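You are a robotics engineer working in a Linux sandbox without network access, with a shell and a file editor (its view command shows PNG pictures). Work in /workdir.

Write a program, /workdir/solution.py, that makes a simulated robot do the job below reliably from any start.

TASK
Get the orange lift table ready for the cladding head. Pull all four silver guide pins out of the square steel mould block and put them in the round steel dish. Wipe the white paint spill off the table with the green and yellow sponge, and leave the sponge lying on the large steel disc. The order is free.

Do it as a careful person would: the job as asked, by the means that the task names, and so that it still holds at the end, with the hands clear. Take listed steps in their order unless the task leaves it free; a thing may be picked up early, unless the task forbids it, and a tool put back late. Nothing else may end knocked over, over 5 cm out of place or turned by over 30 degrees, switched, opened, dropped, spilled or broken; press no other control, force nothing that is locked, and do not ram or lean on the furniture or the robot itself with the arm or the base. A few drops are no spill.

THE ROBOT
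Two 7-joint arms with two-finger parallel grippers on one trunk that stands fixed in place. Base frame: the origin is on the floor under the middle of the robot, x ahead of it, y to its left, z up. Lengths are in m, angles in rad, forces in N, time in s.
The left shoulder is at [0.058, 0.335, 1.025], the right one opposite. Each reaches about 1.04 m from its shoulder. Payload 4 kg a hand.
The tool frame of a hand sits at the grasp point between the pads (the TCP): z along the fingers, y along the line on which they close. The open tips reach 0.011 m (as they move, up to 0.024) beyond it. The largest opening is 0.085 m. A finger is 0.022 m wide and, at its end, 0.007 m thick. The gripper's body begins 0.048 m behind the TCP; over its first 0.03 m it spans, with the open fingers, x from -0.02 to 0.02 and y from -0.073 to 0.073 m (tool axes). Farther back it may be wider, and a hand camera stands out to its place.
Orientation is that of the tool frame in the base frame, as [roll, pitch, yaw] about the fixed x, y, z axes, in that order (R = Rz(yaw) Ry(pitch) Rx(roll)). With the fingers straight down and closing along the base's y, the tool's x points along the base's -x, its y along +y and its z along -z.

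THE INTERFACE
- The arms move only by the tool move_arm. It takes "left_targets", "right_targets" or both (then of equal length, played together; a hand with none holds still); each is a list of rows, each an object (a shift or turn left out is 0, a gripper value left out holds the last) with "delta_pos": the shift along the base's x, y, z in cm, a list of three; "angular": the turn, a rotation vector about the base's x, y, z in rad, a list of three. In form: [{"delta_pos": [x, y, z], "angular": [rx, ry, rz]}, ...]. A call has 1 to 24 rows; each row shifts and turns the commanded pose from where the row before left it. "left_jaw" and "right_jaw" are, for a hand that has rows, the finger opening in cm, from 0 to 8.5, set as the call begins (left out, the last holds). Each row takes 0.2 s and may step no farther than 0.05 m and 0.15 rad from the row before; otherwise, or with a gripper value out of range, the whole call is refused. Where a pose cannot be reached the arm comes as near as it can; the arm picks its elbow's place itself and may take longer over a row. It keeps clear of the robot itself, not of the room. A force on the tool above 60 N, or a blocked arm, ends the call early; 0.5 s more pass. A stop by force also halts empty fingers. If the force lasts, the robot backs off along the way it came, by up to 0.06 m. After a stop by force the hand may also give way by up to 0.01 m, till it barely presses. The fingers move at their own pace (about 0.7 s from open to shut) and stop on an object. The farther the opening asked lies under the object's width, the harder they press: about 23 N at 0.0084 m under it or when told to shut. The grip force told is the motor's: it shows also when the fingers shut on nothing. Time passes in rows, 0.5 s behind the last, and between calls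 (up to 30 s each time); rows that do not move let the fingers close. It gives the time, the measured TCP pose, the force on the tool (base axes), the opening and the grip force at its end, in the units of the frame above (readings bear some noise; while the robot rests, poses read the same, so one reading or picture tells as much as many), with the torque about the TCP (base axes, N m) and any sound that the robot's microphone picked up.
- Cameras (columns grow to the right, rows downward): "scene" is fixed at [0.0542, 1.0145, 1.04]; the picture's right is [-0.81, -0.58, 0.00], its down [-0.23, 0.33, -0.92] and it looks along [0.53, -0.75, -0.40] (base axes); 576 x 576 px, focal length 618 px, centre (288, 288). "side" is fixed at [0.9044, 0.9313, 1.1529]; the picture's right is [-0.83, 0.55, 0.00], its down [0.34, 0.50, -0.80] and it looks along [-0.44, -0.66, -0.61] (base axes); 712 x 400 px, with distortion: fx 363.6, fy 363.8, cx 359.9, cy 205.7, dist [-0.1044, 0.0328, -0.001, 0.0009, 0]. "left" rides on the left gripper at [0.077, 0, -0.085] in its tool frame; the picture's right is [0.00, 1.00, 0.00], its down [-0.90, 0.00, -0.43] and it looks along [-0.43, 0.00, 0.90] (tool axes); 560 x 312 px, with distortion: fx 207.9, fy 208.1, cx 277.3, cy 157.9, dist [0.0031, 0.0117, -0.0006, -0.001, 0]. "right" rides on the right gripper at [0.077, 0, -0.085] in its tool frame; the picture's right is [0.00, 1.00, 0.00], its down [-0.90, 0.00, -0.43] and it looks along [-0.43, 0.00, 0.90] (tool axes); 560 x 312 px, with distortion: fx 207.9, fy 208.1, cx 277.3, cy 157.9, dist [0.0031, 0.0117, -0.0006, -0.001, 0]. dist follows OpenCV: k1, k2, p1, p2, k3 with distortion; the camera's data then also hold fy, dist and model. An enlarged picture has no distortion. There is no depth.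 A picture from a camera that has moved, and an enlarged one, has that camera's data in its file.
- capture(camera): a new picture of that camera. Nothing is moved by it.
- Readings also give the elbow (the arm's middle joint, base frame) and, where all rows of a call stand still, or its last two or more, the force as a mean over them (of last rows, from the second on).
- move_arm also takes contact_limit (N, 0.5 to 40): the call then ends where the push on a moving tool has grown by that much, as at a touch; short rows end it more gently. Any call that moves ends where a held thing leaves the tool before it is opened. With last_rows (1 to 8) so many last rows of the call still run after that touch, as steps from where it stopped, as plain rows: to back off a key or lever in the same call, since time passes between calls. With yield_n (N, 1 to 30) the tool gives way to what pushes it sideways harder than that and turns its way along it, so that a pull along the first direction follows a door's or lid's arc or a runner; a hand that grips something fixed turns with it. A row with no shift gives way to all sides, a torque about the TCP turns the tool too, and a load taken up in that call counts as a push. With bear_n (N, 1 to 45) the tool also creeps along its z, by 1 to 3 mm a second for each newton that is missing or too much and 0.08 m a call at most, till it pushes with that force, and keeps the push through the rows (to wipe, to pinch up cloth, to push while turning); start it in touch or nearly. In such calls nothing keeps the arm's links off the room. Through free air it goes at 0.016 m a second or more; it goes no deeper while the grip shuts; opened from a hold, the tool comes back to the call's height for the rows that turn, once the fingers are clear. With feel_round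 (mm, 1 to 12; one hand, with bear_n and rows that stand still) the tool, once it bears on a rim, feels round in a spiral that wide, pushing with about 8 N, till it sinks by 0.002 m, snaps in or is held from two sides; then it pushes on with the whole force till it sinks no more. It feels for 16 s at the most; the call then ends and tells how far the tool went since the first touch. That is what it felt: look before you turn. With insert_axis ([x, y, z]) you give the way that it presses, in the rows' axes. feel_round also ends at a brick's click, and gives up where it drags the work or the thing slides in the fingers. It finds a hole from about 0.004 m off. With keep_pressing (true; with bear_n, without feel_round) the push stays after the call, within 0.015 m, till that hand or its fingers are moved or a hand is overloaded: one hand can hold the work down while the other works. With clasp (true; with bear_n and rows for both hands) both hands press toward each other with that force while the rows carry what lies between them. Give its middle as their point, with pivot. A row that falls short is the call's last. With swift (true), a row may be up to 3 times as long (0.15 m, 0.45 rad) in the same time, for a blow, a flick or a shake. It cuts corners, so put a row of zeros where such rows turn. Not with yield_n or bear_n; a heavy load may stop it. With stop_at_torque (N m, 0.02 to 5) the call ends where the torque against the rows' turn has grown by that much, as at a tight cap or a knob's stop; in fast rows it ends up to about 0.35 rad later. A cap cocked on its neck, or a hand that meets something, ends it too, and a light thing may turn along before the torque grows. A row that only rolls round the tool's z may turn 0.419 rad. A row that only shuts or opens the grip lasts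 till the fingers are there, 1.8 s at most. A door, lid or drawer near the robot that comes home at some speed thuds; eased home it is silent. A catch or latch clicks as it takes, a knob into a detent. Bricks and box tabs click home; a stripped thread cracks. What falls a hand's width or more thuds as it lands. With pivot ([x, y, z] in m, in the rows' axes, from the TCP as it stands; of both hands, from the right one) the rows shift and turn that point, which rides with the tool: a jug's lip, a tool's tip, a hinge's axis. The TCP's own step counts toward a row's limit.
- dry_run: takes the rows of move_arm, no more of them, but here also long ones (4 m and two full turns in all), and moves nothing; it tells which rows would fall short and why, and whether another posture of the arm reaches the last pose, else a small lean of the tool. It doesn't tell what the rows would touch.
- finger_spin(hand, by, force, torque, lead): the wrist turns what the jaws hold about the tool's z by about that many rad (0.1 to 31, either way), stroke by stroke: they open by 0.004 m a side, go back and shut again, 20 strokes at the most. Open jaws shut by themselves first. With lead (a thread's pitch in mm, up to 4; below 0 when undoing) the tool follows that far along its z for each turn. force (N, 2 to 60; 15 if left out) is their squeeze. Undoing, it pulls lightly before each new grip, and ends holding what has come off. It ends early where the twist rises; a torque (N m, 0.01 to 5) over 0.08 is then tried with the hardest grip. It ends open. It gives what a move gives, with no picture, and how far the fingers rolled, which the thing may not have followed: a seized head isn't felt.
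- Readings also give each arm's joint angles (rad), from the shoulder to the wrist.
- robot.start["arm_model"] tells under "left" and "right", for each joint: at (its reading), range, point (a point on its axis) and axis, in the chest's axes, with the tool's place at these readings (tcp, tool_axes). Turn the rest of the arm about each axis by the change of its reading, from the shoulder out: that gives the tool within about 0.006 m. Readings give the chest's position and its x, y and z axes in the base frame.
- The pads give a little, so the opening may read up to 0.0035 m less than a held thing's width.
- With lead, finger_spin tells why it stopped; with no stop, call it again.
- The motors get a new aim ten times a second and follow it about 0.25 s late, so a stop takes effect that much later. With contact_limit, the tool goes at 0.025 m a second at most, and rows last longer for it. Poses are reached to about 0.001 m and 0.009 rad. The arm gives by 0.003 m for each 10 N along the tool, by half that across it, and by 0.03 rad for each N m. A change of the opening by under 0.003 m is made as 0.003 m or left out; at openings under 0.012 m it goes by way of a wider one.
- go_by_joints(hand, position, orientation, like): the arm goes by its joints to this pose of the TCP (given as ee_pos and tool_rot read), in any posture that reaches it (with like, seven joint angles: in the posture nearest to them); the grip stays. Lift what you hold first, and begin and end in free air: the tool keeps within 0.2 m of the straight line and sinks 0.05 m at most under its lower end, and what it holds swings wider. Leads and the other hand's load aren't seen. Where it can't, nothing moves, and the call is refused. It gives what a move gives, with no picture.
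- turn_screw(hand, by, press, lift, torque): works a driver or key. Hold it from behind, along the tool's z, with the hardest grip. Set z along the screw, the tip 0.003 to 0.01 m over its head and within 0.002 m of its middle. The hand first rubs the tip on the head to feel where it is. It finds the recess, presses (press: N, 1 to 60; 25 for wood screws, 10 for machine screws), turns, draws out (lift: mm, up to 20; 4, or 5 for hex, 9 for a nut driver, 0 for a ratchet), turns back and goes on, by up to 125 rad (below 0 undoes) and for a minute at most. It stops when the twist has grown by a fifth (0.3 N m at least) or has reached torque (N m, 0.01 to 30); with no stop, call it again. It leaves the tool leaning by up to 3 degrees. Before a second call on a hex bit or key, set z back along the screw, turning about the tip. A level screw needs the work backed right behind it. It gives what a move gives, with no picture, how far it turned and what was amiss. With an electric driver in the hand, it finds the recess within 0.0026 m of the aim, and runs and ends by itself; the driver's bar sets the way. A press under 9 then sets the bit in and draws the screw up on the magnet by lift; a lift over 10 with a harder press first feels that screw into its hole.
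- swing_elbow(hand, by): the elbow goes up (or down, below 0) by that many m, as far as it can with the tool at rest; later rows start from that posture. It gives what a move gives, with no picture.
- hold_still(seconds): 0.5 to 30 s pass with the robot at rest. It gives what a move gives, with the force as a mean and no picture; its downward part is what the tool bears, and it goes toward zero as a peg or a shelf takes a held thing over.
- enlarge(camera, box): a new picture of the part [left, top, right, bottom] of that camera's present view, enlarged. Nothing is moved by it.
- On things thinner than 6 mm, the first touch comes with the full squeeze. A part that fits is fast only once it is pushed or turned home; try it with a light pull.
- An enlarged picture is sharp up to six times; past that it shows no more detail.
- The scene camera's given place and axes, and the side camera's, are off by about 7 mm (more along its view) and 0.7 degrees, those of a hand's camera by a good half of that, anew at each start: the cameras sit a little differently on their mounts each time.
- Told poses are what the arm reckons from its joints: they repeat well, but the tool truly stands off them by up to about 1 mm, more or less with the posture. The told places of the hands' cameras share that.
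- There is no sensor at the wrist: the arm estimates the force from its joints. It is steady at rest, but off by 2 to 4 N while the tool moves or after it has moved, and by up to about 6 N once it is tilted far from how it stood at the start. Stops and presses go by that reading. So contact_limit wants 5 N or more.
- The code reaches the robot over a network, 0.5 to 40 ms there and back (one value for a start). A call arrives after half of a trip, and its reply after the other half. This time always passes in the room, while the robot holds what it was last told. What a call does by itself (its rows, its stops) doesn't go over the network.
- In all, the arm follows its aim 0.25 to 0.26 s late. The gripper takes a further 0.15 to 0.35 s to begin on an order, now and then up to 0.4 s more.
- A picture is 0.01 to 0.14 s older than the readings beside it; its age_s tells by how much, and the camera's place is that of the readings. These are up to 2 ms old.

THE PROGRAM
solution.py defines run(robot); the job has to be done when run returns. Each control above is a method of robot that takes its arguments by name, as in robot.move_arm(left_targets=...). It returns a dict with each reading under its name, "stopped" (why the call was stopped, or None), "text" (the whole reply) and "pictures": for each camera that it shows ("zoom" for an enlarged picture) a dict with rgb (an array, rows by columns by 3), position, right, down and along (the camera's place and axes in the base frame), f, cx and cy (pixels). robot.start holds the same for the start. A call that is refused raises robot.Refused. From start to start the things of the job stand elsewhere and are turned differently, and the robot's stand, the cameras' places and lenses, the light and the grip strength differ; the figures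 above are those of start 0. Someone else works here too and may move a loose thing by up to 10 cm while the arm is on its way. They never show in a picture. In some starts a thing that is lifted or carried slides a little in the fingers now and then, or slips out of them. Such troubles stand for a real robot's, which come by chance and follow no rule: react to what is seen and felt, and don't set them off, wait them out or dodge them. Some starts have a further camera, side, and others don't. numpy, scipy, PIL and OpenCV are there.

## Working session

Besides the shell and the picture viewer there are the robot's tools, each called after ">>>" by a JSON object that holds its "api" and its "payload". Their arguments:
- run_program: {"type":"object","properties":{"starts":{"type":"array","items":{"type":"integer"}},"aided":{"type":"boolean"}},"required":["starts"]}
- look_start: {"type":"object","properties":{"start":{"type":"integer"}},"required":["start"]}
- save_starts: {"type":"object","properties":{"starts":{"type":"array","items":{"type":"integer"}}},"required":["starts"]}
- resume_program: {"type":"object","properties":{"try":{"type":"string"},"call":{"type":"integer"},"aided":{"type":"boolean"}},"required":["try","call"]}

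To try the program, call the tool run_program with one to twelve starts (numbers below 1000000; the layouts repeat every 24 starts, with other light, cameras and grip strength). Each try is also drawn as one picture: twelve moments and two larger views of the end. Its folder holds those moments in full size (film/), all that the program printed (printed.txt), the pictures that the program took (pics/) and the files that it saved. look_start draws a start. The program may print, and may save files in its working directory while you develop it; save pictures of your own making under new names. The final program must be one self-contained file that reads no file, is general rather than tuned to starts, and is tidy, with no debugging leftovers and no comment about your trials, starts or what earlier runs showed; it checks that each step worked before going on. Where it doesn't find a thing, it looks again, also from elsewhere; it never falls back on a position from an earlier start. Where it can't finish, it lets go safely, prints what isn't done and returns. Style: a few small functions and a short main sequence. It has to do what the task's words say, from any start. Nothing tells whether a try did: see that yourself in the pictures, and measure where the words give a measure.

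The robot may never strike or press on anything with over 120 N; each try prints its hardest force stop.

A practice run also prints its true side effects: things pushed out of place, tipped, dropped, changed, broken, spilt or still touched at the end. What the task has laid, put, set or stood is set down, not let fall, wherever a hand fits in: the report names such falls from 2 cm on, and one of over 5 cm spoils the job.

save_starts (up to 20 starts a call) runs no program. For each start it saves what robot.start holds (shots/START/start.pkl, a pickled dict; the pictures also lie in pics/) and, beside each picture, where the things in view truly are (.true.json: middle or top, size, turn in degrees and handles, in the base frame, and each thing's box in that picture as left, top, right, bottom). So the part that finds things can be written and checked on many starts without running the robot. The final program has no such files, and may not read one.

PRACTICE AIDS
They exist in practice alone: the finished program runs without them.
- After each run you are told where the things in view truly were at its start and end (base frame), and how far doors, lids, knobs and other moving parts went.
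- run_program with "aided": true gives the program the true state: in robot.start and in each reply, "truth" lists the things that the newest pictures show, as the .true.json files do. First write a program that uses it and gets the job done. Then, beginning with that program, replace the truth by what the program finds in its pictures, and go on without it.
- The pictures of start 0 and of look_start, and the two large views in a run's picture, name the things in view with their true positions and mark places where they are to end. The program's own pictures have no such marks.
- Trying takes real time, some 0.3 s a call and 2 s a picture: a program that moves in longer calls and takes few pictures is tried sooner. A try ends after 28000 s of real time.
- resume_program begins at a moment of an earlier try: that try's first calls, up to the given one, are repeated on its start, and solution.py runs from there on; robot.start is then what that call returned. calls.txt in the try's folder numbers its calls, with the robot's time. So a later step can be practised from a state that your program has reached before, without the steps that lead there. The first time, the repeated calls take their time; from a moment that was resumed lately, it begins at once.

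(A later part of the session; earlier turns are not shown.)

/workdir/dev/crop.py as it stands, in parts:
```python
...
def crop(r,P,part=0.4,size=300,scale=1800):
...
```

>>> {"api": "run_program", "payload": {"starts": [168,169,170,171,172,173,174,175,176,177,178,179]}}

```text
start 168: the program ran to its end; ended at 313 s after 151 calls; force stops 0; side effects: none; picture: runs/026_start168/film.png
truly, at the start (base frame, m): guide pin middle [0.571, 0.312, 0.564], turned -135.0 degrees; steel parts dish middle [0.348, 0.144, 0.536], turned -51.0 degrees; guide pin middle [0.466, 0.196, 0.564], turned -135.0 degrees; guide pin middle [0.672, 0.221, 0.564], turned -135.0 degrees; guide pin middle [0.568, 0.105, 0.564], turned -135.0 degrees; sponge middle [0.67, 0.586, 0.531]; large steel disc middle [0.775, 0.359, 0.526], turned -56.0 degrees; mould block middle [0.569, 0.209, 0.54], turned -132.0 degrees; lift table top middle [0.599, 0.256, 0.507], slid to -0.0 (shut -0.16, open 0.16)
truly, at the end (base frame, m): guide pin middle [0.349, 0.154, 0.538], turned -124.0 degrees; steel parts dish middle [0.348, 0.144, 0.536], turned -51.0 degrees; guide pin middle [0.362, 0.174, 0.539], turned -127.0 degrees; guide pin middle [0.335, 0.131, 0.539], turned -129.0 degrees; guide pin middle [0.315, 0.111, 0.539], turned -134.0 degrees; sponge middle [0.777, 0.359, 0.553]; large steel disc middle [0.775, 0.359, 0.526], turned -56.0 degrees; lift table top middle [0.599, 0.256, 0.507], slid to -0.0 (shut -0.16, open 0.16); mould block middle [0.569, 0.209, 0.54], turned -132.0 degrees
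truly, parts that move: lift table top slides from -160 (shut) to 160 (open) mm: -0 at the start, -0 to -0 on the way, -0 at the end; inner lift cross arm turns from -22 (shut) to 26 (open) degrees: -0 at the start, -0 to -0 on the way, -0 at the end; outer lift cross arm turns from -22 (shut) to 26 (open) degrees: -0 at the start, -0 to -0 on the way, -0 at the end; right screen wing turns from 0 (shut) to 47 (open) degrees: -0 at the start, -0 to -0 on the way, -0 at the end; lowering valve knob turns from 0 (shut) to 90 (open) degrees: 0 at the start, 0 to 0 on the way, 0 at the end; lift pump plunger slides from 0 (shut) to 40 (open) mm: -0 at the start, -0 to -0 on the way, -0 at the end; far outer jack crank turns from 0 (shut) to 1080 (open) degrees: -0 at the start, -0 to -0 on the way, -0 at the end; far inner jack crank turns from 0 (shut) to 1080 (open) degrees: -0 at the start, -0 to -0 on the way, -0 at the end
Done.

start 169: the program ran to its end; ended at 313 s after 151 calls; force stops 0; side effects: none; picture: runs/026_start169/film.png
truly, at the start (base frame, m): guide pin middle [0.606, 0.348, 0.564], turned -135.0 degrees; steel parts dish middle [0.412, 0.131, 0.536], turned 158.0 degrees; guide pin middle [0.502, 0.232, 0.564], turned -135.0 degrees; guide pin middle [0.707, 0.257, 0.564], turned -135.0 degrees; guide pin middle [0.603, 0.141, 0.564], turned -135.0 degrees; sponge middle [0.64, 0.542, 0.531]; large steel disc middle [0.824, 0.459, 0.526], turned 161.0 degrees; mould block middle [0.605, 0.244, 0.54], turned -132.0 degrees; lift table top middle [0.635, 0.292, 0.507], slid to -0.0 (shut -0.16, open 0.16)
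truly, at the end (base frame, m): guide pin middle [0.415, 0.143, 0.538], turned -122.0 degrees; steel parts dish middle [0.412, 0.131, 0.536], turned 158.0 degrees; guide pin middle [0.424, 0.169, 0.539], turned -123.0 degrees; guide pin middle [0.402, 0.121, 0.538], turned -123.0 degrees; guide pin middle [0.392, 0.103, 0.538], turned -123.0 degrees; sponge middle [0.826, 0.459, 0.553]; large steel disc middle [0.824, 0.459, 0.526], turned 161.0 degrees; lift table top middle [0.635, 0.292, 0.507], slid to -0.0 (shut -0.16, open 0.16); mould block middle [0.605, 0.244, 0.54], turned -132.0 degrees
truly, parts that move: lift table top slides from -160 (shut) to 160 (open) mm: -0 at the start, -0 to -0 on the way, -0 at the end; inner lift cross arm turns from -22 (shut) to 26 (open) degrees: -0 at the start, -0 to -0 on the way, -0 at the end; outer lift cross arm turns from -22 (shut) to 26 (open) degrees: -0 at the start, -0 to -0 on the way, -0 at the end; right screen wing turns from 0 (shut) to 47 (open) degrees: -0 at the start, -0 to -0 on the way, -0 at the end; lowering valve knob turns from 0 (shut) to 90 (open) degrees: 0 at the start, 0 to 0 on the way, 0 at the end; lift ram rod slides from -80 (shut) to 160 (open) mm: -0 at the start, -0 to -0 on the way, -0 at the end; lift pump plunger slides from 0 (shut) to 40 (open) mm: -0 at the start, -0 to -0 on the way, -0 at the end; left screen wing turns from 0 (shut) to 25 (open) degrees: 0 at the start, 0 to 0 on the way, 0 at the end
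Done.

start 170: the program ran to its end; ended at 309 s after 152 calls; force stops 0; side effects: none; picture: runs/026_start170/film.png
truly, at the start (base frame, m): guide pin middle [0.571, 0.312, 0.564], turned -135.0 degrees; steel parts dish middle [0.336, 0.18, 0.536], turned -135.0 degrees; guide pin middle [0.466, 0.196, 0.564], turned -135.0 degrees; guide pin middle [0.672, 0.221, 0.564], turned -135.0 degrees; guide pin middle [0.568, 0.105, 0.564], turned -135.0 degrees; sponge middle [0.643, 0.565, 0.531]; large steel disc middle [0.797, 0.415, 0.526], turned -21.0 degrees; mould block middle [0.569, 0.209, 0.54], turned -132.0 degrees; lift table top middle [0.599, 0.256, 0.507], slid to -0.0 (shut -0.16, open 0.16)
truly, at the end (base frame, m): guide pin middle [0.336, 0.195, 0.538], turned -125.0 degrees; steel parts dish middle [0.336, 0.18, 0.536], turned -135.0 degrees; guide pin middle [0.348, 0.218, 0.539], turned 96.0 degrees; guide pin middle [0.322, 0.175, 0.538], turned -120.0 degrees; guide pin middle [0.314, 0.153, 0.538], turned -122.0 degrees; sponge middle [0.799, 0.414, 0.553]; large steel disc middle [0.797, 0.415, 0.526], turned -21.0 degrees; lift table top middle [0.599, 0.256, 0.507], slid to -0.0 (shut -0.16, open 0.16); mould block middle [0.569, 0.209, 0.54], turned -132.0 degrees
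truly, parts that move: lift table top slides from -160 (shut) to 160 (open) mm: -0 at the start, -0 to -0 on the way, -0 at the end; inner lift cross arm turns from -22 (shut) to 26 (open) degrees: -0 at the start, -0 to -0 on the way, -0 at the end; outer lift cross arm turns from -22 (shut) to 26 (open) degrees: -0 at the start, -0 to -0 on the way, -0 at the end; right screen wing turns from 0 (shut) to 47 (open) degrees: -0 at the start, -0 to -0 on the way, -0 at the end; lowering valve knob turns from 0 (shut) to 90 (open) degrees: 0 at the start, 0 to 0 on the way, 0 at the end; far inner jack crank turns from 0 (shut) to 1080 (open) degrees: -0 at the start, -0 to -0 on the way, -0 at the end; lift pump plunger slides from 0 (shut) to 40 (open) mm: -0 at the start, -0 to -0 on the way, -0 at the end; far outer jack crank turns from 0 (shut) to 1080 (open) degrees: -0 at the start, -0 to -0 on the way, -0 at the end
Done.

start 171: the program ran to its end; ended at 307 s after 150 calls; force stops 0; side effects: none; picture: runs/026_start171/film.png
truly, at the start (base frame, m): guide pin middle [0.571, 0.312, 0.564], turned -135.0 degrees; steel parts dish middle [0.346, 0.146, 0.536], turned -143.0 degrees; guide pin middle [0.466, 0.196, 0.564], turned -135.0 degrees; guide pin middle [0.672, 0.221, 0.564], turned -135.0 degrees; guide pin middle [0.568, 0.105, 0.564], turned -135.0 degrees; sponge middle [0.647, 0.384, 0.531]; large steel disc middle [0.818, 0.281, 0.526], turned -111.0 degrees; mould block middle [0.569, 0.209, 0.54], turned -132.0 degrees; lift table top middle [0.599, 0.256, 0.507], slid to -0.0 (shut -0.16, open 0.16)
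truly, at the end (base frame, m): guide pin middle [0.35, 0.16, 0.538], turned -130.0 degrees; steel parts dish middle [0.346, 0.146, 0.536], turned -143.0 degrees; guide pin middle [0.358, 0.179, 0.538], turned -125.0 degrees; guide pin middle [0.338, 0.142, 0.538], turned -125.0 degrees; guide pin middle [0.32, 0.117, 0.539], turned -126.0 degrees; sponge middle [0.82, 0.281, 0.553]; large steel disc middle [0.818, 0.281, 0.526], turned -111.0 degrees; mould block middle [0.569, 0.209, 0.54], turned -132.0 degrees; lift table top middle [0.599, 0.256, 0.507], slid to -0.0 (shut -0.16, open 0.16)
truly, parts that move: lift table top slides from -160 (shut) to 160 (open) mm: -0 at the start, -0 to -0 on the way, -0 at the end; outer lift cross arm turns from -22 (shut) to 26 (open) degrees: -0 at the start, -0 to -0 on the way, -0 at the end; right screen wing turns from 0 (shut) to 47 (open) degrees: -0 at the start, -0 to -0 on the way, -0 at the end; lowering valve knob turns from 0 (shut) to 90 (open) degrees: 0 at the start, 0 to 0 on the way, 0 at the end; left screen wing turns from 0 (shut) to 25 (open) degrees: 0 at the start, 0 to 0 on the way, 0 at the end
Done.

start 172: the program ran to its end; ended at 320 s after 160 calls; force stops 0; side effects: none; picture: runs/026_start172/film.png
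truly, at the start (base frame, m): guide pin middle [0.571, 0.312, 0.564], turned -135.0 degrees; steel parts dish middle [0.389, 0.293, 0.536], turned -140.0 degrees; guide pin middle [0.466, 0.196, 0.564], turned -135.0 degrees; guide pin middle [0.672, 0.221, 0.564], turned -135.0 degrees; guide pin middle [0.568, 0.105, 0.564], turned -135.0 degrees; sponge middle [0.621, 0.525, 0.531]; large steel disc middle [0.8, 0.33, 0.526], turned 36.0 degrees; mould block middle [0.569, 0.209, 0.54], turned -132.0 degrees; lift table top middle [0.599, 0.256, 0.507], slid to -0.0 (shut -0.16, open 0.16)
truly, at the end (base frame, m): guide pin middle [0.375, 0.247, 0.538], turned -102.0 degrees; steel parts dish middle [0.389, 0.293, 0.536], turned -140.0 degrees; guide pin middle [0.387, 0.326, 0.539], turned -102.0 degrees; guide pin middle [0.382, 0.284, 0.539], turned -100.0 degrees; guide pin middle [0.384, 0.305, 0.538], turned -98.0 degrees; sponge middle [0.797, 0.329, 0.553]; large steel disc middle [0.8, 0.33, 0.526], turned 36.0 degrees; lift table top middle [0.599, 0.256, 0.507], slid to -0.0 (shut -0.16, open 0.16); mould block middle [0.569, 0.209, 0.54], turned -132.0 degrees
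truly, parts that move: lift table top slides from -160 (shut) to 160 (open) mm: -0 at the start, -0 to -0 on the way, -0 at the end; inner lift cross arm turns from -22 (shut) to 26 (open) degrees: -0 at the start, -0 to -0 on the way, -0 at the end; outer lift cross arm turns from -22 (shut) to 26 (open) degrees: -0 at the start, -0 to -0 on the way, -0 at the end; right screen wing turns from 0 (shut) to 47 (open) degrees: -0 at the start, -0 to -0 on the way, -0 at the end; lift pump plunger slides from 0 (shut) to 40 (open) mm: -0 at the start, -0 to -0 on the way, -0 at the end; far inner jack crank turns from 0 (shut) to 1080 (open) degrees: -0 at the start, -0 to -0 on the way, -0 at the end; left screen wing turns from 0 (shut) to 25 (open) degrees: 0 at the start, 0 to 0 on the way, 0 at the end
move_pin: the pin 1 did not come along
Done.

start 173: the program ran to its end; ended at 306 s after 151 calls; force stops 0; side effects: none; picture: runs/026_start173/film.png
truly, at the start (base frame, m): guide pin middle [0.606, 0.348, 0.564], turned -135.0 degrees; steel parts dish middle [0.39, 0.142, 0.536], turned -112.0 degrees; guide pin middle [0.502, 0.232, 0.564], turned -135.0 degrees; guide pin middle [0.707, 0.257, 0.564], turned -135.0 degrees; guide pin middle [0.603, 0.141, 0.564], turned -135.0 degrees; sponge middle [0.727, 0.602, 0.531]; large steel disc middle [0.826, 0.395, 0.526], turned 157.0 degrees; mould block middle [0.605, 0.244, 0.54], turned -132.0 degrees; lift table top middle [0.635, 0.292, 0.507], slid to -0.0 (shut -0.16, open 0.16)
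truly, at the end (base frame, m): guide pin middle [0.392, 0.153, 0.538], turned -123.0 degrees; steel parts dish middle [0.39, 0.142, 0.536], turned -112.0 degrees; guide pin middle [0.405, 0.175, 0.538], turned -116.0 degrees; guide pin middle [0.38, 0.133, 0.538], turned -125.0 degrees; guide pin middle [0.368, 0.113, 0.538], turned -122.0 degrees; sponge middle [0.828, 0.394, 0.553]; large steel disc middle [0.826, 0.395, 0.526], turned 157.0 degrees; lift table top middle [0.635, 0.292, 0.507], slid to -0.0 (shut -0.16, open 0.16); mould block middle [0.605, 0.244, 0.54], turned -132.0 degrees
truly, parts that move: lift table top slides from -160 (shut) to 160 (open) mm: -0 at the start, -0 to -0 on the way, -0 at the end; inner lift cross arm turns from -22 (shut) to 26 (open) degrees: -0 at the start, -0 to -0 on the way, -0 at the end; outer lift cross arm turns from -22 (shut) to 26 (open) degrees: -0 at the start, -0 to -0 on the way, -0 at the end; right screen wing turns from 0 (shut) to 47 (open) degrees: -0 at the start, -0 to -0 on the way, -0 at the end; lowering valve knob turns from 0 (shut) to 90 (open) degrees: 0 at the start, 0 to 0 on the way, 0 at the end; lift pump plunger slides from 0 (shut) to 40 (open) mm: -0 at the start, -0 to -0 on the way, -0 at the end; far outer jack crank turns from 0 (shut) to 1080 (open) degrees: -0 at the start, -0 to -0 on the way, -0 at the end; left screen wing turns from 0 (shut) to 25 (open) degrees: 0 at the start, 0 to 0 on the way, 0 at the end
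Done.

start 174: the program ran to its end; ended at 313 s after 151 calls; force stops 0; side effects: none; picture: runs/026_start174/film.png
truly, at the start (base frame, m): guide pin middle [0.571, 0.312, 0.564], turned -135.0 degrees; steel parts dish middle [0.286, 0.184, 0.536], turned -108.0 degrees; guide pin middle [0.466, 0.196, 0.564], turned -135.0 degrees; guide pin middle [0.672, 0.221, 0.564], turned -135.0 degrees; guide pin middle [0.568, 0.105, 0.564], turned -135.0 degrees; sponge middle [0.627, 0.517, 0.531]; large steel disc middle [0.802, 0.394, 0.526], turned 130.0 degrees; mould block middle [0.569, 0.209, 0.54], turned -132.0 degrees; lift table top middle [0.599, 0.256, 0.507], slid to -0.0 (shut -0.16, open 0.16)
truly, at the end (base frame, m): guide pin middle [0.289, 0.198, 0.538], turned -121.0 degrees; steel parts dish middle [0.286, 0.184, 0.536], turned -108.0 degrees; guide pin middle [0.297, 0.218, 0.538], turned -124.0 degrees; guide pin middle [0.277, 0.176, 0.538], turned -123.0 degrees; guide pin middle [0.253, 0.148, 0.539], turned -118.0 degrees; sponge middle [0.802, 0.395, 0.553]; large steel disc middle [0.802, 0.394, 0.526], turned 130.0 degrees; lift table top middle [0.599, 0.256, 0.507], slid to -0.0 (shut -0.16, open 0.16); mould block middle [0.569, 0.209, 0.54], turned -132.0 degrees
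truly, parts that move: lift table top slides from -160 (shut) to 160 (open) mm: -0 at the start, -0 to -0 on the way, -0 at the end; outer lift cross arm turns from -22 (shut) to 26 (open) degrees: -0 at the start, -0 to -0 on the way, -0 at the end; right screen wing turns from 0 (shut) to 47 (open) degrees: -0 at the start, -0 to -0 on the way, -0 at the end; lift pump plunger slides from 0 (shut) to 40 (open) mm: -0 at the start, -0 to -0 on the way, -0 at the end; left screen wing turns from 0 (shut) to 25 (open) degrees: 0 at the start, 0 to 0 on the way, 0 at the end
Done.

start 175: the program ran to its end; ended at 312 s after 152 calls; force stops 0; side effects: none; picture: runs/026_start175/film.png
truly, at the start (base frame, m): guide pin middle [0.571, 0.312, 0.564], turned -135.0 degrees; steel parts dish middle [0.401, 0.055, 0.536], turned -120.0 degrees; guide pin middle [0.466, 0.196, 0.564], turned -135.0 degrees; guide pin middle [0.672, 0.221, 0.564], turned -135.0 degrees; guide pin middle [0.568, 0.105, 0.564], turned -135.0 degrees; sponge middle [0.648, 0.605, 0.531]; large steel disc middle [0.863, 0.364, 0.526], turned -144.0 degrees; mould block middle [0.569, 0.209, 0.54], turned -132.0 degrees
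truly, at the end (base frame, m): guide pin middle [0.408, 0.071, 0.538], turned -147.0 degrees; steel parts dish middle [0.401, 0.055, 0.536], turned -120.0 degrees; guide pin middle [0.418, 0.087, 0.538], turned -127.0 degrees; guide pin middle [0.392, 0.053, 0.539], turned -131.0 degrees; guide pin middle [0.377, 0.031, 0.538], turned -134.0 degrees; sponge middle [0.867, 0.362, 0.553]; large steel disc middle [0.863, 0.364, 0.526], turned -144.0 degrees; lift table top middle [0.599, 0.256, 0.507], slid to -0.0 (shut -0.16, open 0.16); mould block middle [0.569, 0.209, 0.54], turned -132.0 degrees
truly, parts that move: lift table top slides from -160 (shut) to 160 (open) mm: -0 at the start, -0 to -0 on the way, -0 at the end; inner lift cross arm turns from -22 (shut) to 26 (open) degrees: -0 at the start, -0 to -0 on the way, -0 at the end; outer lift cross arm turns from -22 (shut) to 26 (open) degrees: -0 at the start, -0 to -0 on the way, -0 at the end; right screen wing turns from 0 (shut) to 47 (open) degrees: -0 at the start, -0 to -0 on the way, -0 at the end; lowering valve knob turns from 0 (shut) to 90 (open) degrees: 0 at the start, 0 to 0 on the way, 0 at the end; far outer jack crank turns from 0 (shut) to 1080 (open) degrees: -0 at the start, -0 to -0 on the way, -0 at the end; far inner jack crank turns from 0 (shut) to 1080 (open) degrees: -0 at the start, -0 to -0 on the way, -0 at the end; lift pump plunger slides from 0 (shut) to 40 (open) mm: -0 at the start, -0 to -0 on the way, -0 at the end
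Done.

start 176: the program ran to its end; ended at 308 s after 152 calls; force stops 0; side effects: none; picture: runs/026_start176/film.png
truly, at the start (base frame, m): guide pin middle [0.606, 0.277, 0.564], turned -135.0 degrees; steel parts dish middle [0.392, 0.235, 0.536], turned 49.0 degrees; guide pin middle [0.502, 0.161, 0.564], turned -135.0 degrees; guide pin middle [0.707, 0.186, 0.564], turned -135.0 degrees; guide pin middle [0.603, 0.07, 0.564], turned -135.0 degrees; sponge middle [0.745, 0.255, 0.531]; large steel disc middle [0.859, 0.398, 0.526], turned -87.0 degrees; mould block middle [0.605, 0.173, 0.54], turned -132.0 degrees
truly, at the end (base frame, m): guide pin middle [0.376, 0.202, 0.538], turned -114.0 degrees; steel parts dish middle [0.392, 0.235, 0.536], turned 49.0 degrees; guide pin middle [0.391, 0.274, 0.539], turned -110.0 degrees; guide pin middle [0.381, 0.223, 0.539], turned -106.0 degrees; guide pin middle [0.391, 0.253, 0.539], turned -111.0 degrees; sponge middle [0.87, 0.407, 0.553]; large steel disc middle [0.859, 0.398, 0.526], turned -87.0 degrees; lift table top middle [0.635, 0.221, 0.507], slid to -0.0 (shut -0.16, open 0.16); mould block middle [0.605, 0.173, 0.54], turned -132.0 degrees
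truly, parts that move: lift table top slides from -160 (shut) to 160 (open) mm: -0 at the start, -0 to -0 on the way, -0 at the end; inner lift cross arm turns from -22 (shut) to 26 (open) degrees: -0 at the start, -0 to -0 on the way, -0 at the end; outer lift cross arm turns from -22 (shut) to 26 (open) degrees: -0 at the start, -0 to -0 on the way, -0 at the end; right screen wing turns from 0 (shut) to 47 (open) degrees: -0 at the start, -0 to -0 on the way, -0 at the end; lowering valve knob turns from 0 (shut) to 90 (open) degrees: 0 at the start, 0 to 0 on the way, 0 at the end; lift ram rod slides from -80 (shut) to 160 (open) mm: -0 at the start, -0 to -0 on the way, -0 at the end; left screen wing turns from 0 (shut) to 25 (open) degrees: 0 at the start, 0 to 0 on the way, 0 at the end; lift pump plunger slides from 0 (shut) to 40 (open) mm: -0 at the start, -0 to -0 on the way, -0 at the end
Done.

start 177: the program ran to its end; ended at 303 s after 151 calls; force stops 0; side effects: none; picture: runs/026_start177/film.png
truly, at the start (base frame, m): guide pin middle [0.571, 0.312, 0.564], turned -135.0 degrees; steel parts dish middle [0.315, 0.148, 0.536], turned 31.0 degrees; guide pin middle [0.466, 0.196, 0.564], turned -135.0 degrees; guide pin middle [0.672, 0.221, 0.564], turned -135.0 degrees; guide pin middle [0.568, 0.105, 0.564], turned -135.0 degrees; sponge middle [0.813, 0.484, 0.531]; large steel disc middle [0.639, 0.547, 0.526], turned -63.0 degrees; mould block middle [0.569, 0.209, 0.54], turned -132.0 degrees; lift table top middle [0.599, 0.256, 0.507], slid to -0.0 (shut -0.16, open 0.16)
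truly, at the end (base frame, m): guide pin middle [0.32, 0.164, 0.539], turned -135.0 degrees; steel parts dish middle [0.315, 0.148, 0.536], turned 31.0 degrees; guide pin middle [0.331, 0.185, 0.539], turned -128.0 degrees; guide pin middle [0.309, 0.141, 0.538], turned -129.0 degrees; guide pin middle [0.282, 0.115, 0.539], turned -123.0 degrees; sponge middle [0.639, 0.549, 0.553]; large steel disc middle [0.639, 0.547, 0.526], turned -63.0 degrees; lift table top middle [0.599, 0.256, 0.507], slid to -0.0 (shut -0.16, open 0.16); mould block middle [0.569, 0.209, 0.54], turned -132.0 degrees
truly, parts that move: lift table top slides from -160 (shut) to 160 (open) mm: -0 at the start, -0 to -0 on the way, -0 at the end; inner lift cross arm turns from -22 (shut) to 26 (open) degrees: -0 at the start, -0 to -0 on the way, -0 at the end; outer lift cross arm turns from -22 (shut) to 26 (open) degrees: -0 at the start, -0 to -0 on the way, -0 at the end; right screen wing turns from 0 (shut) to 47 (open) degrees: -0 at the start, -0 to -0 on the way, -0 at the end; lowering valve knob turns from 0 (shut) to 90 (open) degrees: 0 at the start, 0 to 0 on the way, 0 at the end; left screen wing turns from 0 (shut) to 25 (open) degrees: 0 at the start, 0 to 0 on the way, 0 at the end; lift pump plunger slides from 0 (shut) to 40 (open) mm: -0 at the start, -0 to -0 on the way, -0 at the end; far inner jack crank turns from 0 (shut) to 1080 (open) degrees: -0 at the start, -0 to -0 on the way, -0 at the end
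Done.

start 178: the program ran to its end; ended at 307 s after 151 calls; force stops 0; side effects: none; picture: runs/026_start178/film.png
truly, at the start (base frame, m): guide pin middle [0.606, 0.277, 0.564], turned -135.0 degrees; steel parts dish middle [0.344, 0.117, 0.536], turned 31.0 degrees; guide pin middle [0.502, 0.161, 0.564], turned -135.0 degrees; guide pin middle [0.707, 0.186, 0.564], turned -135.0 degrees; guide pin middle [0.603, 0.07, 0.564], turned -135.0 degrees; sponge middle [0.656, 0.538, 0.531]; large steel disc middle [0.815, 0.38, 0.526], turned 64.0 degrees; mould block middle [0.605, 0.173, 0.54], turned -132.0 degrees; lift table top middle [0.635, 0.221, 0.507], slid to -0.0 (shut -0.16, open 0.16)
truly, at the end (base frame, m): guide pin middle [0.345, 0.13, 0.538], turned -132.0 degrees; steel parts dish middle [0.344, 0.117, 0.536], turned 31.0 degrees; guide pin middle [0.358, 0.15, 0.539], turned -130.0 degrees; guide pin middle [0.333, 0.111, 0.538], turned -127.0 degrees; guide pin middle [0.318, 0.098, 0.538], turned -132.0 degrees; sponge middle [0.811, 0.377, 0.553]; large steel disc middle [0.815, 0.38, 0.526], turned 64.0 degrees; lift table top middle [0.635, 0.221, 0.507], slid to -0.0 (shut -0.16, open 0.16); mould block middle [0.605, 0.173, 0.54], turned -132.0 degrees
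truly, parts that move: lift table top slides from -160 (shut) to 160 (open) mm: -0 at the start, -0 to -0 on the way, -0 at the end; inner lift cross arm turns from -22 (shut) to 26 (open) degrees: -0 at the start, -0 to -0 on the way, -0 at the end; outer lift cross arm turns from -22 (shut) to 26 (open) degrees: -0 at the start, -0 to -0 on the way, -0 at the end; right screen wing turns from 0 (shut) to 47 (open) degrees: -0 at the start, -0 to -0 on the way, -0 at the end; far inner jack crank turns from 0 (shut) to 1080 (open) degrees: -0 at the start, -0 to -0 on the way, -0 at the end; far outer jack crank turns from 0 (shut) to 1080 (open) degrees: -0 at the start, -0 to -0 on the way, -0 at the end; lift pump plunger slides from 0 (shut) to 40 (open) mm: -0 at the start, -0 to -0 on the way, -0 at the end; left screen wing turns from 0 (shut) to 25 (open) degrees: 0 at the start, 0 to 0 on the way, 0 at the end
Done.

start 179: the program ran to its end; ended at 307 s after 151 calls; force stops 0; side effects: none; picture: runs/026_start179/film.png
truly, at the start (base frame, m): guide pin middle [0.571, 0.312, 0.564], turned -135.0 degrees; steel parts dish middle [0.356, 0.126, 0.536], turned -50.0 degrees; guide pin middle [0.466, 0.196, 0.564], turned -135.0 degrees; guide pin middle [0.672, 0.221, 0.564], turned -135.0 degrees; guide pin middle [0.568, 0.105, 0.564], turned -135.0 degrees; sponge middle [0.658, 0.456, 0.531]; large steel disc middle [0.797, 0.329, 0.526], turned -178.0 degrees; mould block middle [0.569, 0.209, 0.54], turned -132.0 degrees; lift table top middle [0.599, 0.256, 0.507], slid to -0.0 (shut -0.16, open 0.16)
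truly, at the end (base frame, m): guide pin middle [0.359, 0.143, 0.538], turned -122.0 degrees; steel parts dish middle [0.356, 0.126, 0.536], turned -50.0 degrees; guide pin middle [0.372, 0.164, 0.539], turned 124.0 degrees; guide pin middle [0.343, 0.118, 0.539], turned -125.0 degrees; guide pin middle [0.327, 0.098, 0.539], turned -128.0 degrees; sponge middle [0.796, 0.331, 0.553]; large steel disc middle [0.797, 0.329, 0.526], turned -178.0 degrees; lift table top middle [0.599, 0.256, 0.507], slid to -0.0 (shut -0.16, open 0.16); mould block middle [0.569, 0.209, 0.54], turned -132.0 degrees
truly, parts that move: lift table top slides from -160 (shut) to 160 (open) mm: -0 at the start, -0 to -0 on the way, -0 at the end; inner lift cross arm turns from -22 (shut) to 26 (open) degrees: -0 at the start, -0 to -0 on the way, -0 at the end; outer lift cross arm turns from -22 (shut) to 26 (open) degrees: -0 at the start, -0 to -0 on the way, -0 at the end; right screen wing turns from 0 (shut) to 47 (open) degrees: -0 at the start, -0 to -0 on the way, -0 at the end; lift pump plunger slides from 0 (shut) to 40 (open) mm: -0 at the start, -0 to -0 on the way, -0 at the end; left screen wing turns from 0 (shut) to 25 (open) degrees: 0 at the start, 0 to 0 on the way, 0 at the end
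Done.
```

```bash
cd /workdir && ls runs/026_start168 runs/026_start168/film && ls runs/026_start168/pics | tail -25 && python -c "
from PIL import Image
import glob
for f in sorted(glob.glob('runs/026_start168/film/*')): print(f, Image.open(f).size)
print(Image.open('runs/026_start168/film.png').size)"; ls dev | head -60
```

```text
runs/026_start168:
calls.txt
film
film.png
pics
printed.txt
solution.py

runs/026_start168/film:
00_0s.png
01_31s.png
02_52s.png
03_73s.png
04_90s.png
05_110s.png
06_131s.png
07_156s.png
08_188s.png
09_227s.png
10_275s.png
11_313s.png
120_zoom.png
122_zoom.json
122_zoom.png
125_zoom.json
125_zoom.png
127_zoom.json
127_zoom.png
129_zoom.json
129_zoom.png
134_zoom.json
134_zoom.png
165_zoom.json
165_zoom.png
167_zoom.json
167_zoom.png
174_zoom.json
174_zoom.png
177_zoom.json
177_zoom.png
179_zoom.json
179_zoom.png
181_zoom.json
181_zoom.png
183_zoom.json
183_zoom.png
runs/026_start168/film/00_0s.png (640, 400)
runs/026_start168/film/01_31s.png (640, 400)
runs/026_start168/film/02_52s.png (640, 400)
runs/026_start168/film/03_73s.png (640, 400)
runs/026_start168/film/04_90s.png (640, 400)
runs/026_start168/film/05_110s.png (640, 400)
runs/026_start168/film/06_131s.png (640, 400)
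runs/026_start168/film/07_156s.png (640, 400)
runs/026_start168/film/08_188s.png (640, 400)
runs/026_start168/film/09_227s.png (640, 400)
runs/026_start168/film/10_275s.png (640, 400)
runs/026_start168/film/11_313s.png (640, 400)
(1280, 1000)
a.png
b.png
blockcases.pkl
crop.py
d11.py
ds.py
e1.py
e2.py
e3.py
e4.py
final_a.py
geo.py
h1.py
h2.py
h3.py
h4.py
h5.py
h6.py
h7.py
lib.py
m.py
m_left0.png
m_left1.png
m_right0.png
m_right1.png
m_scene0.png
m_scene1.png
main.py
main_v1.py
main_v2.py
main_v3.py
main_v4.py
mk.sh
mont.py
p1.py
p2.py
p3.py
pics.py
show.py
sol_keep.py
st.py
stats.py
summ.py
t1.py
t10.py
t11.py
t12.py
t13.py
t14.py
t2.py
t3.py
t4.py
t5.py
t6.py
t7.py
t8.py
t9.py
tail.py
tr.py
```

View /workdir/runs/026_start172/film.png

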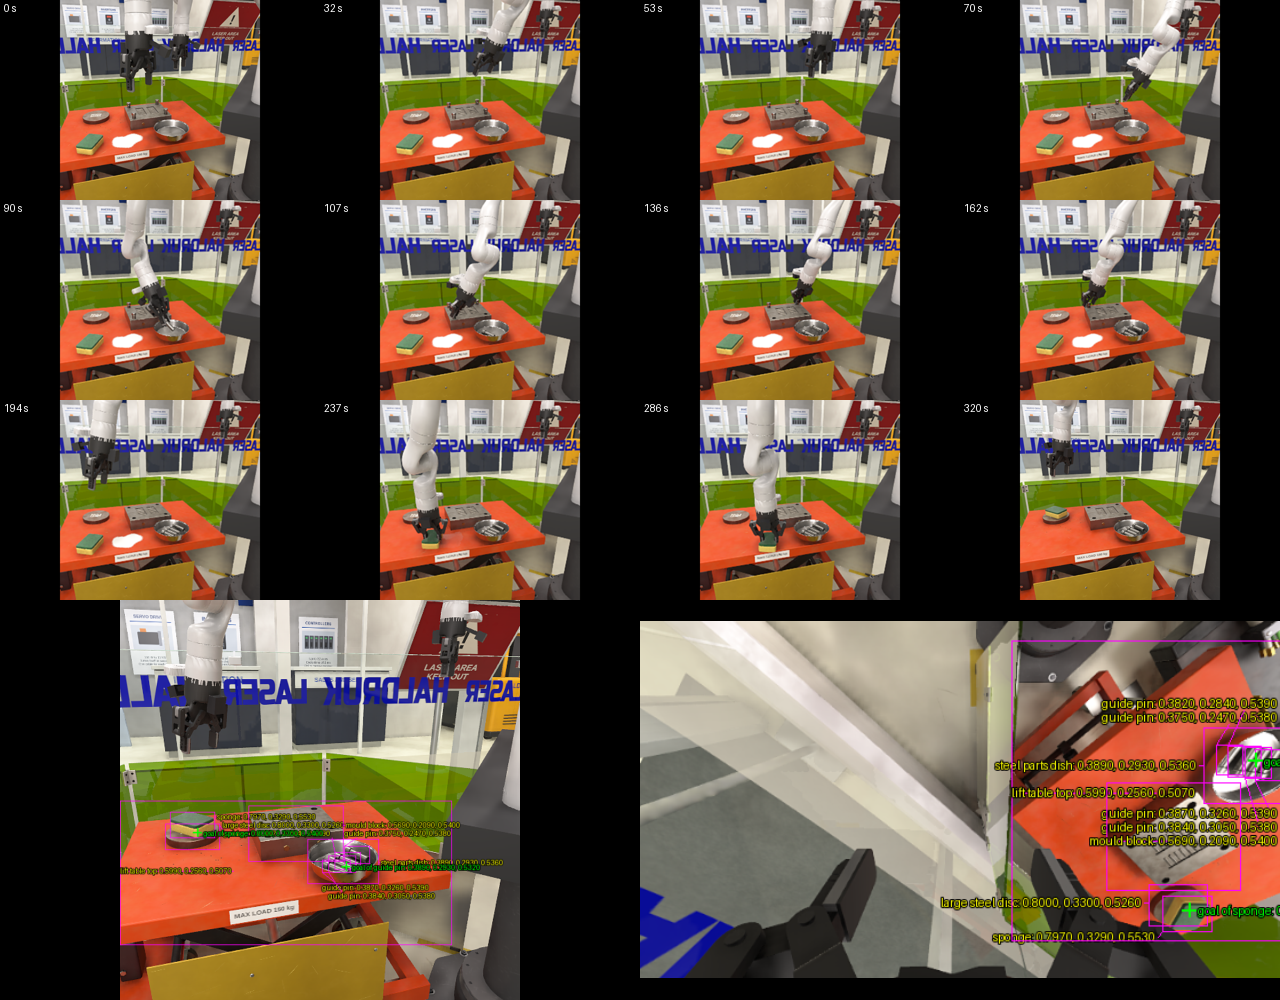

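```bash
cd /workdir && cat > dev/last_sheet.py <<'E'
import glob, sys
from PIL import Image, ImageDraw
starts = range(168, 180)
W, H = 400, 200
sheet = Image.new("RGB", (W * 4, H * 6))
for k, s in enumerate(starts):
    fs = sorted(glob.glob(f"runs/026_start{s}/film/*.png"))
    for j, f in enumerate((fs[0], fs[-1])):
        im = Image.open(f).convert("RGB").crop((120, 160, 520, 360))
        ImageDraw.Draw(im).text((3, 3), f"{s} {'start' if j == 0 else 'end'}", fill=(255, 255, 255))
        sheet.paste(im, (((k % 2) * 2 + j) * W, (k // 2) * H))
sheet.save("dev/last_ends.png")
W, H = 400, 300
sheet = Image.new("RGB", (W * 4, H * 3))
for k, s in enumerate(starts):
    fs = sorted(glob.glob(f"runs/026_start{s}/pics/*_zoom.png"))
    im = Image.open(fs[-3]).convert("RGB")
    im.thumbnail((W, H))
    ImageDraw.Draw(im).text((3, 3), f"{s} {fs[-3][-12:]}", fill=(255, 255, 255))
    sheet.paste(im, ((k % 4) * W, (k // 4) * H))
sheet.save("dev/last_paint.png")
E
python dev/last_sheet.py; cmp solution.py runs/026_start179/solution.py && echo same; grep -n -i -E 'leav|slip|stopp' runs/026_start172/calls.txt | head
```

```text
same
```

View /workdir/dev/last_ends.png

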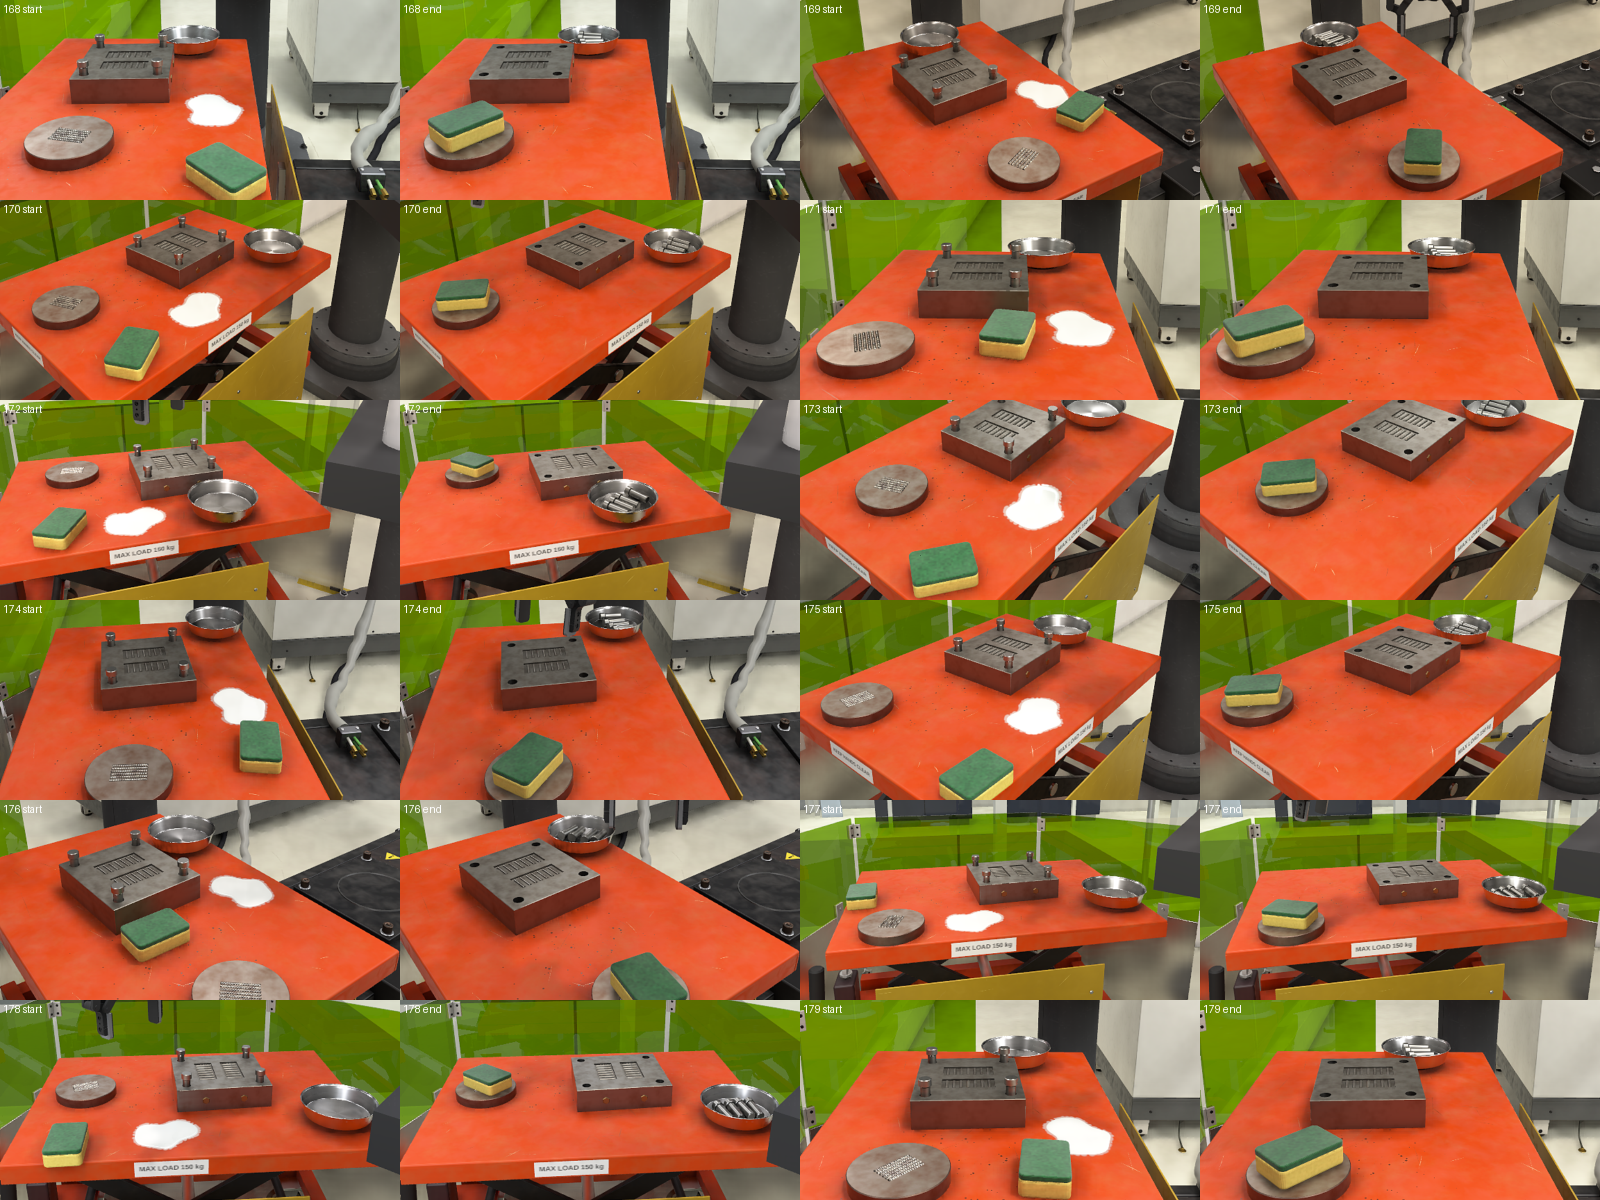

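View /workdir/dev/last_paint.png

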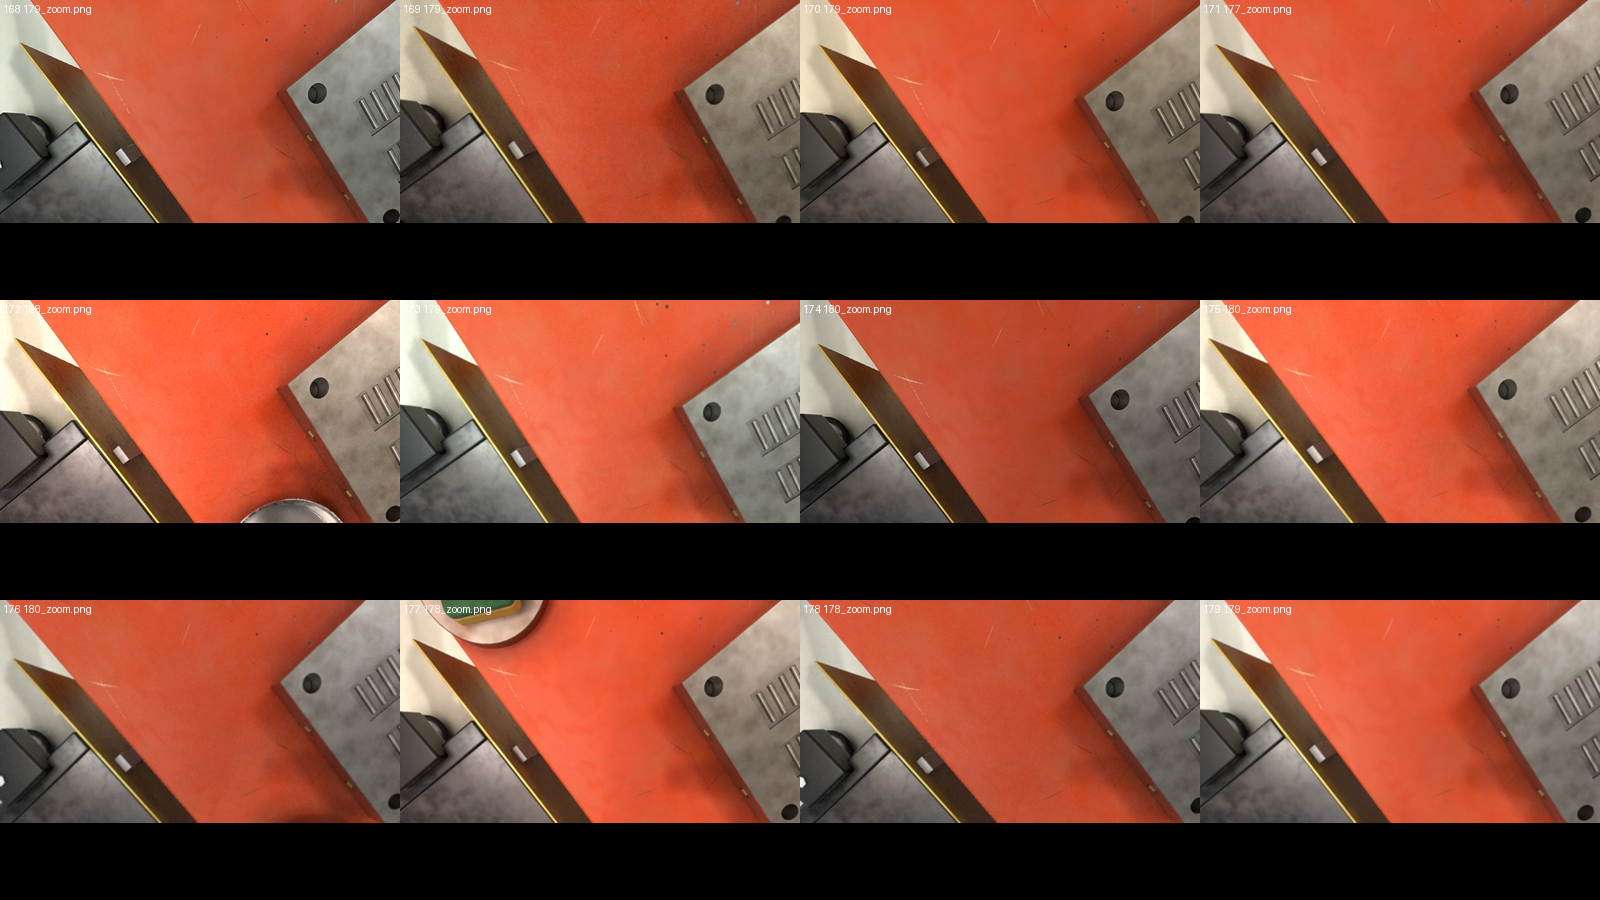

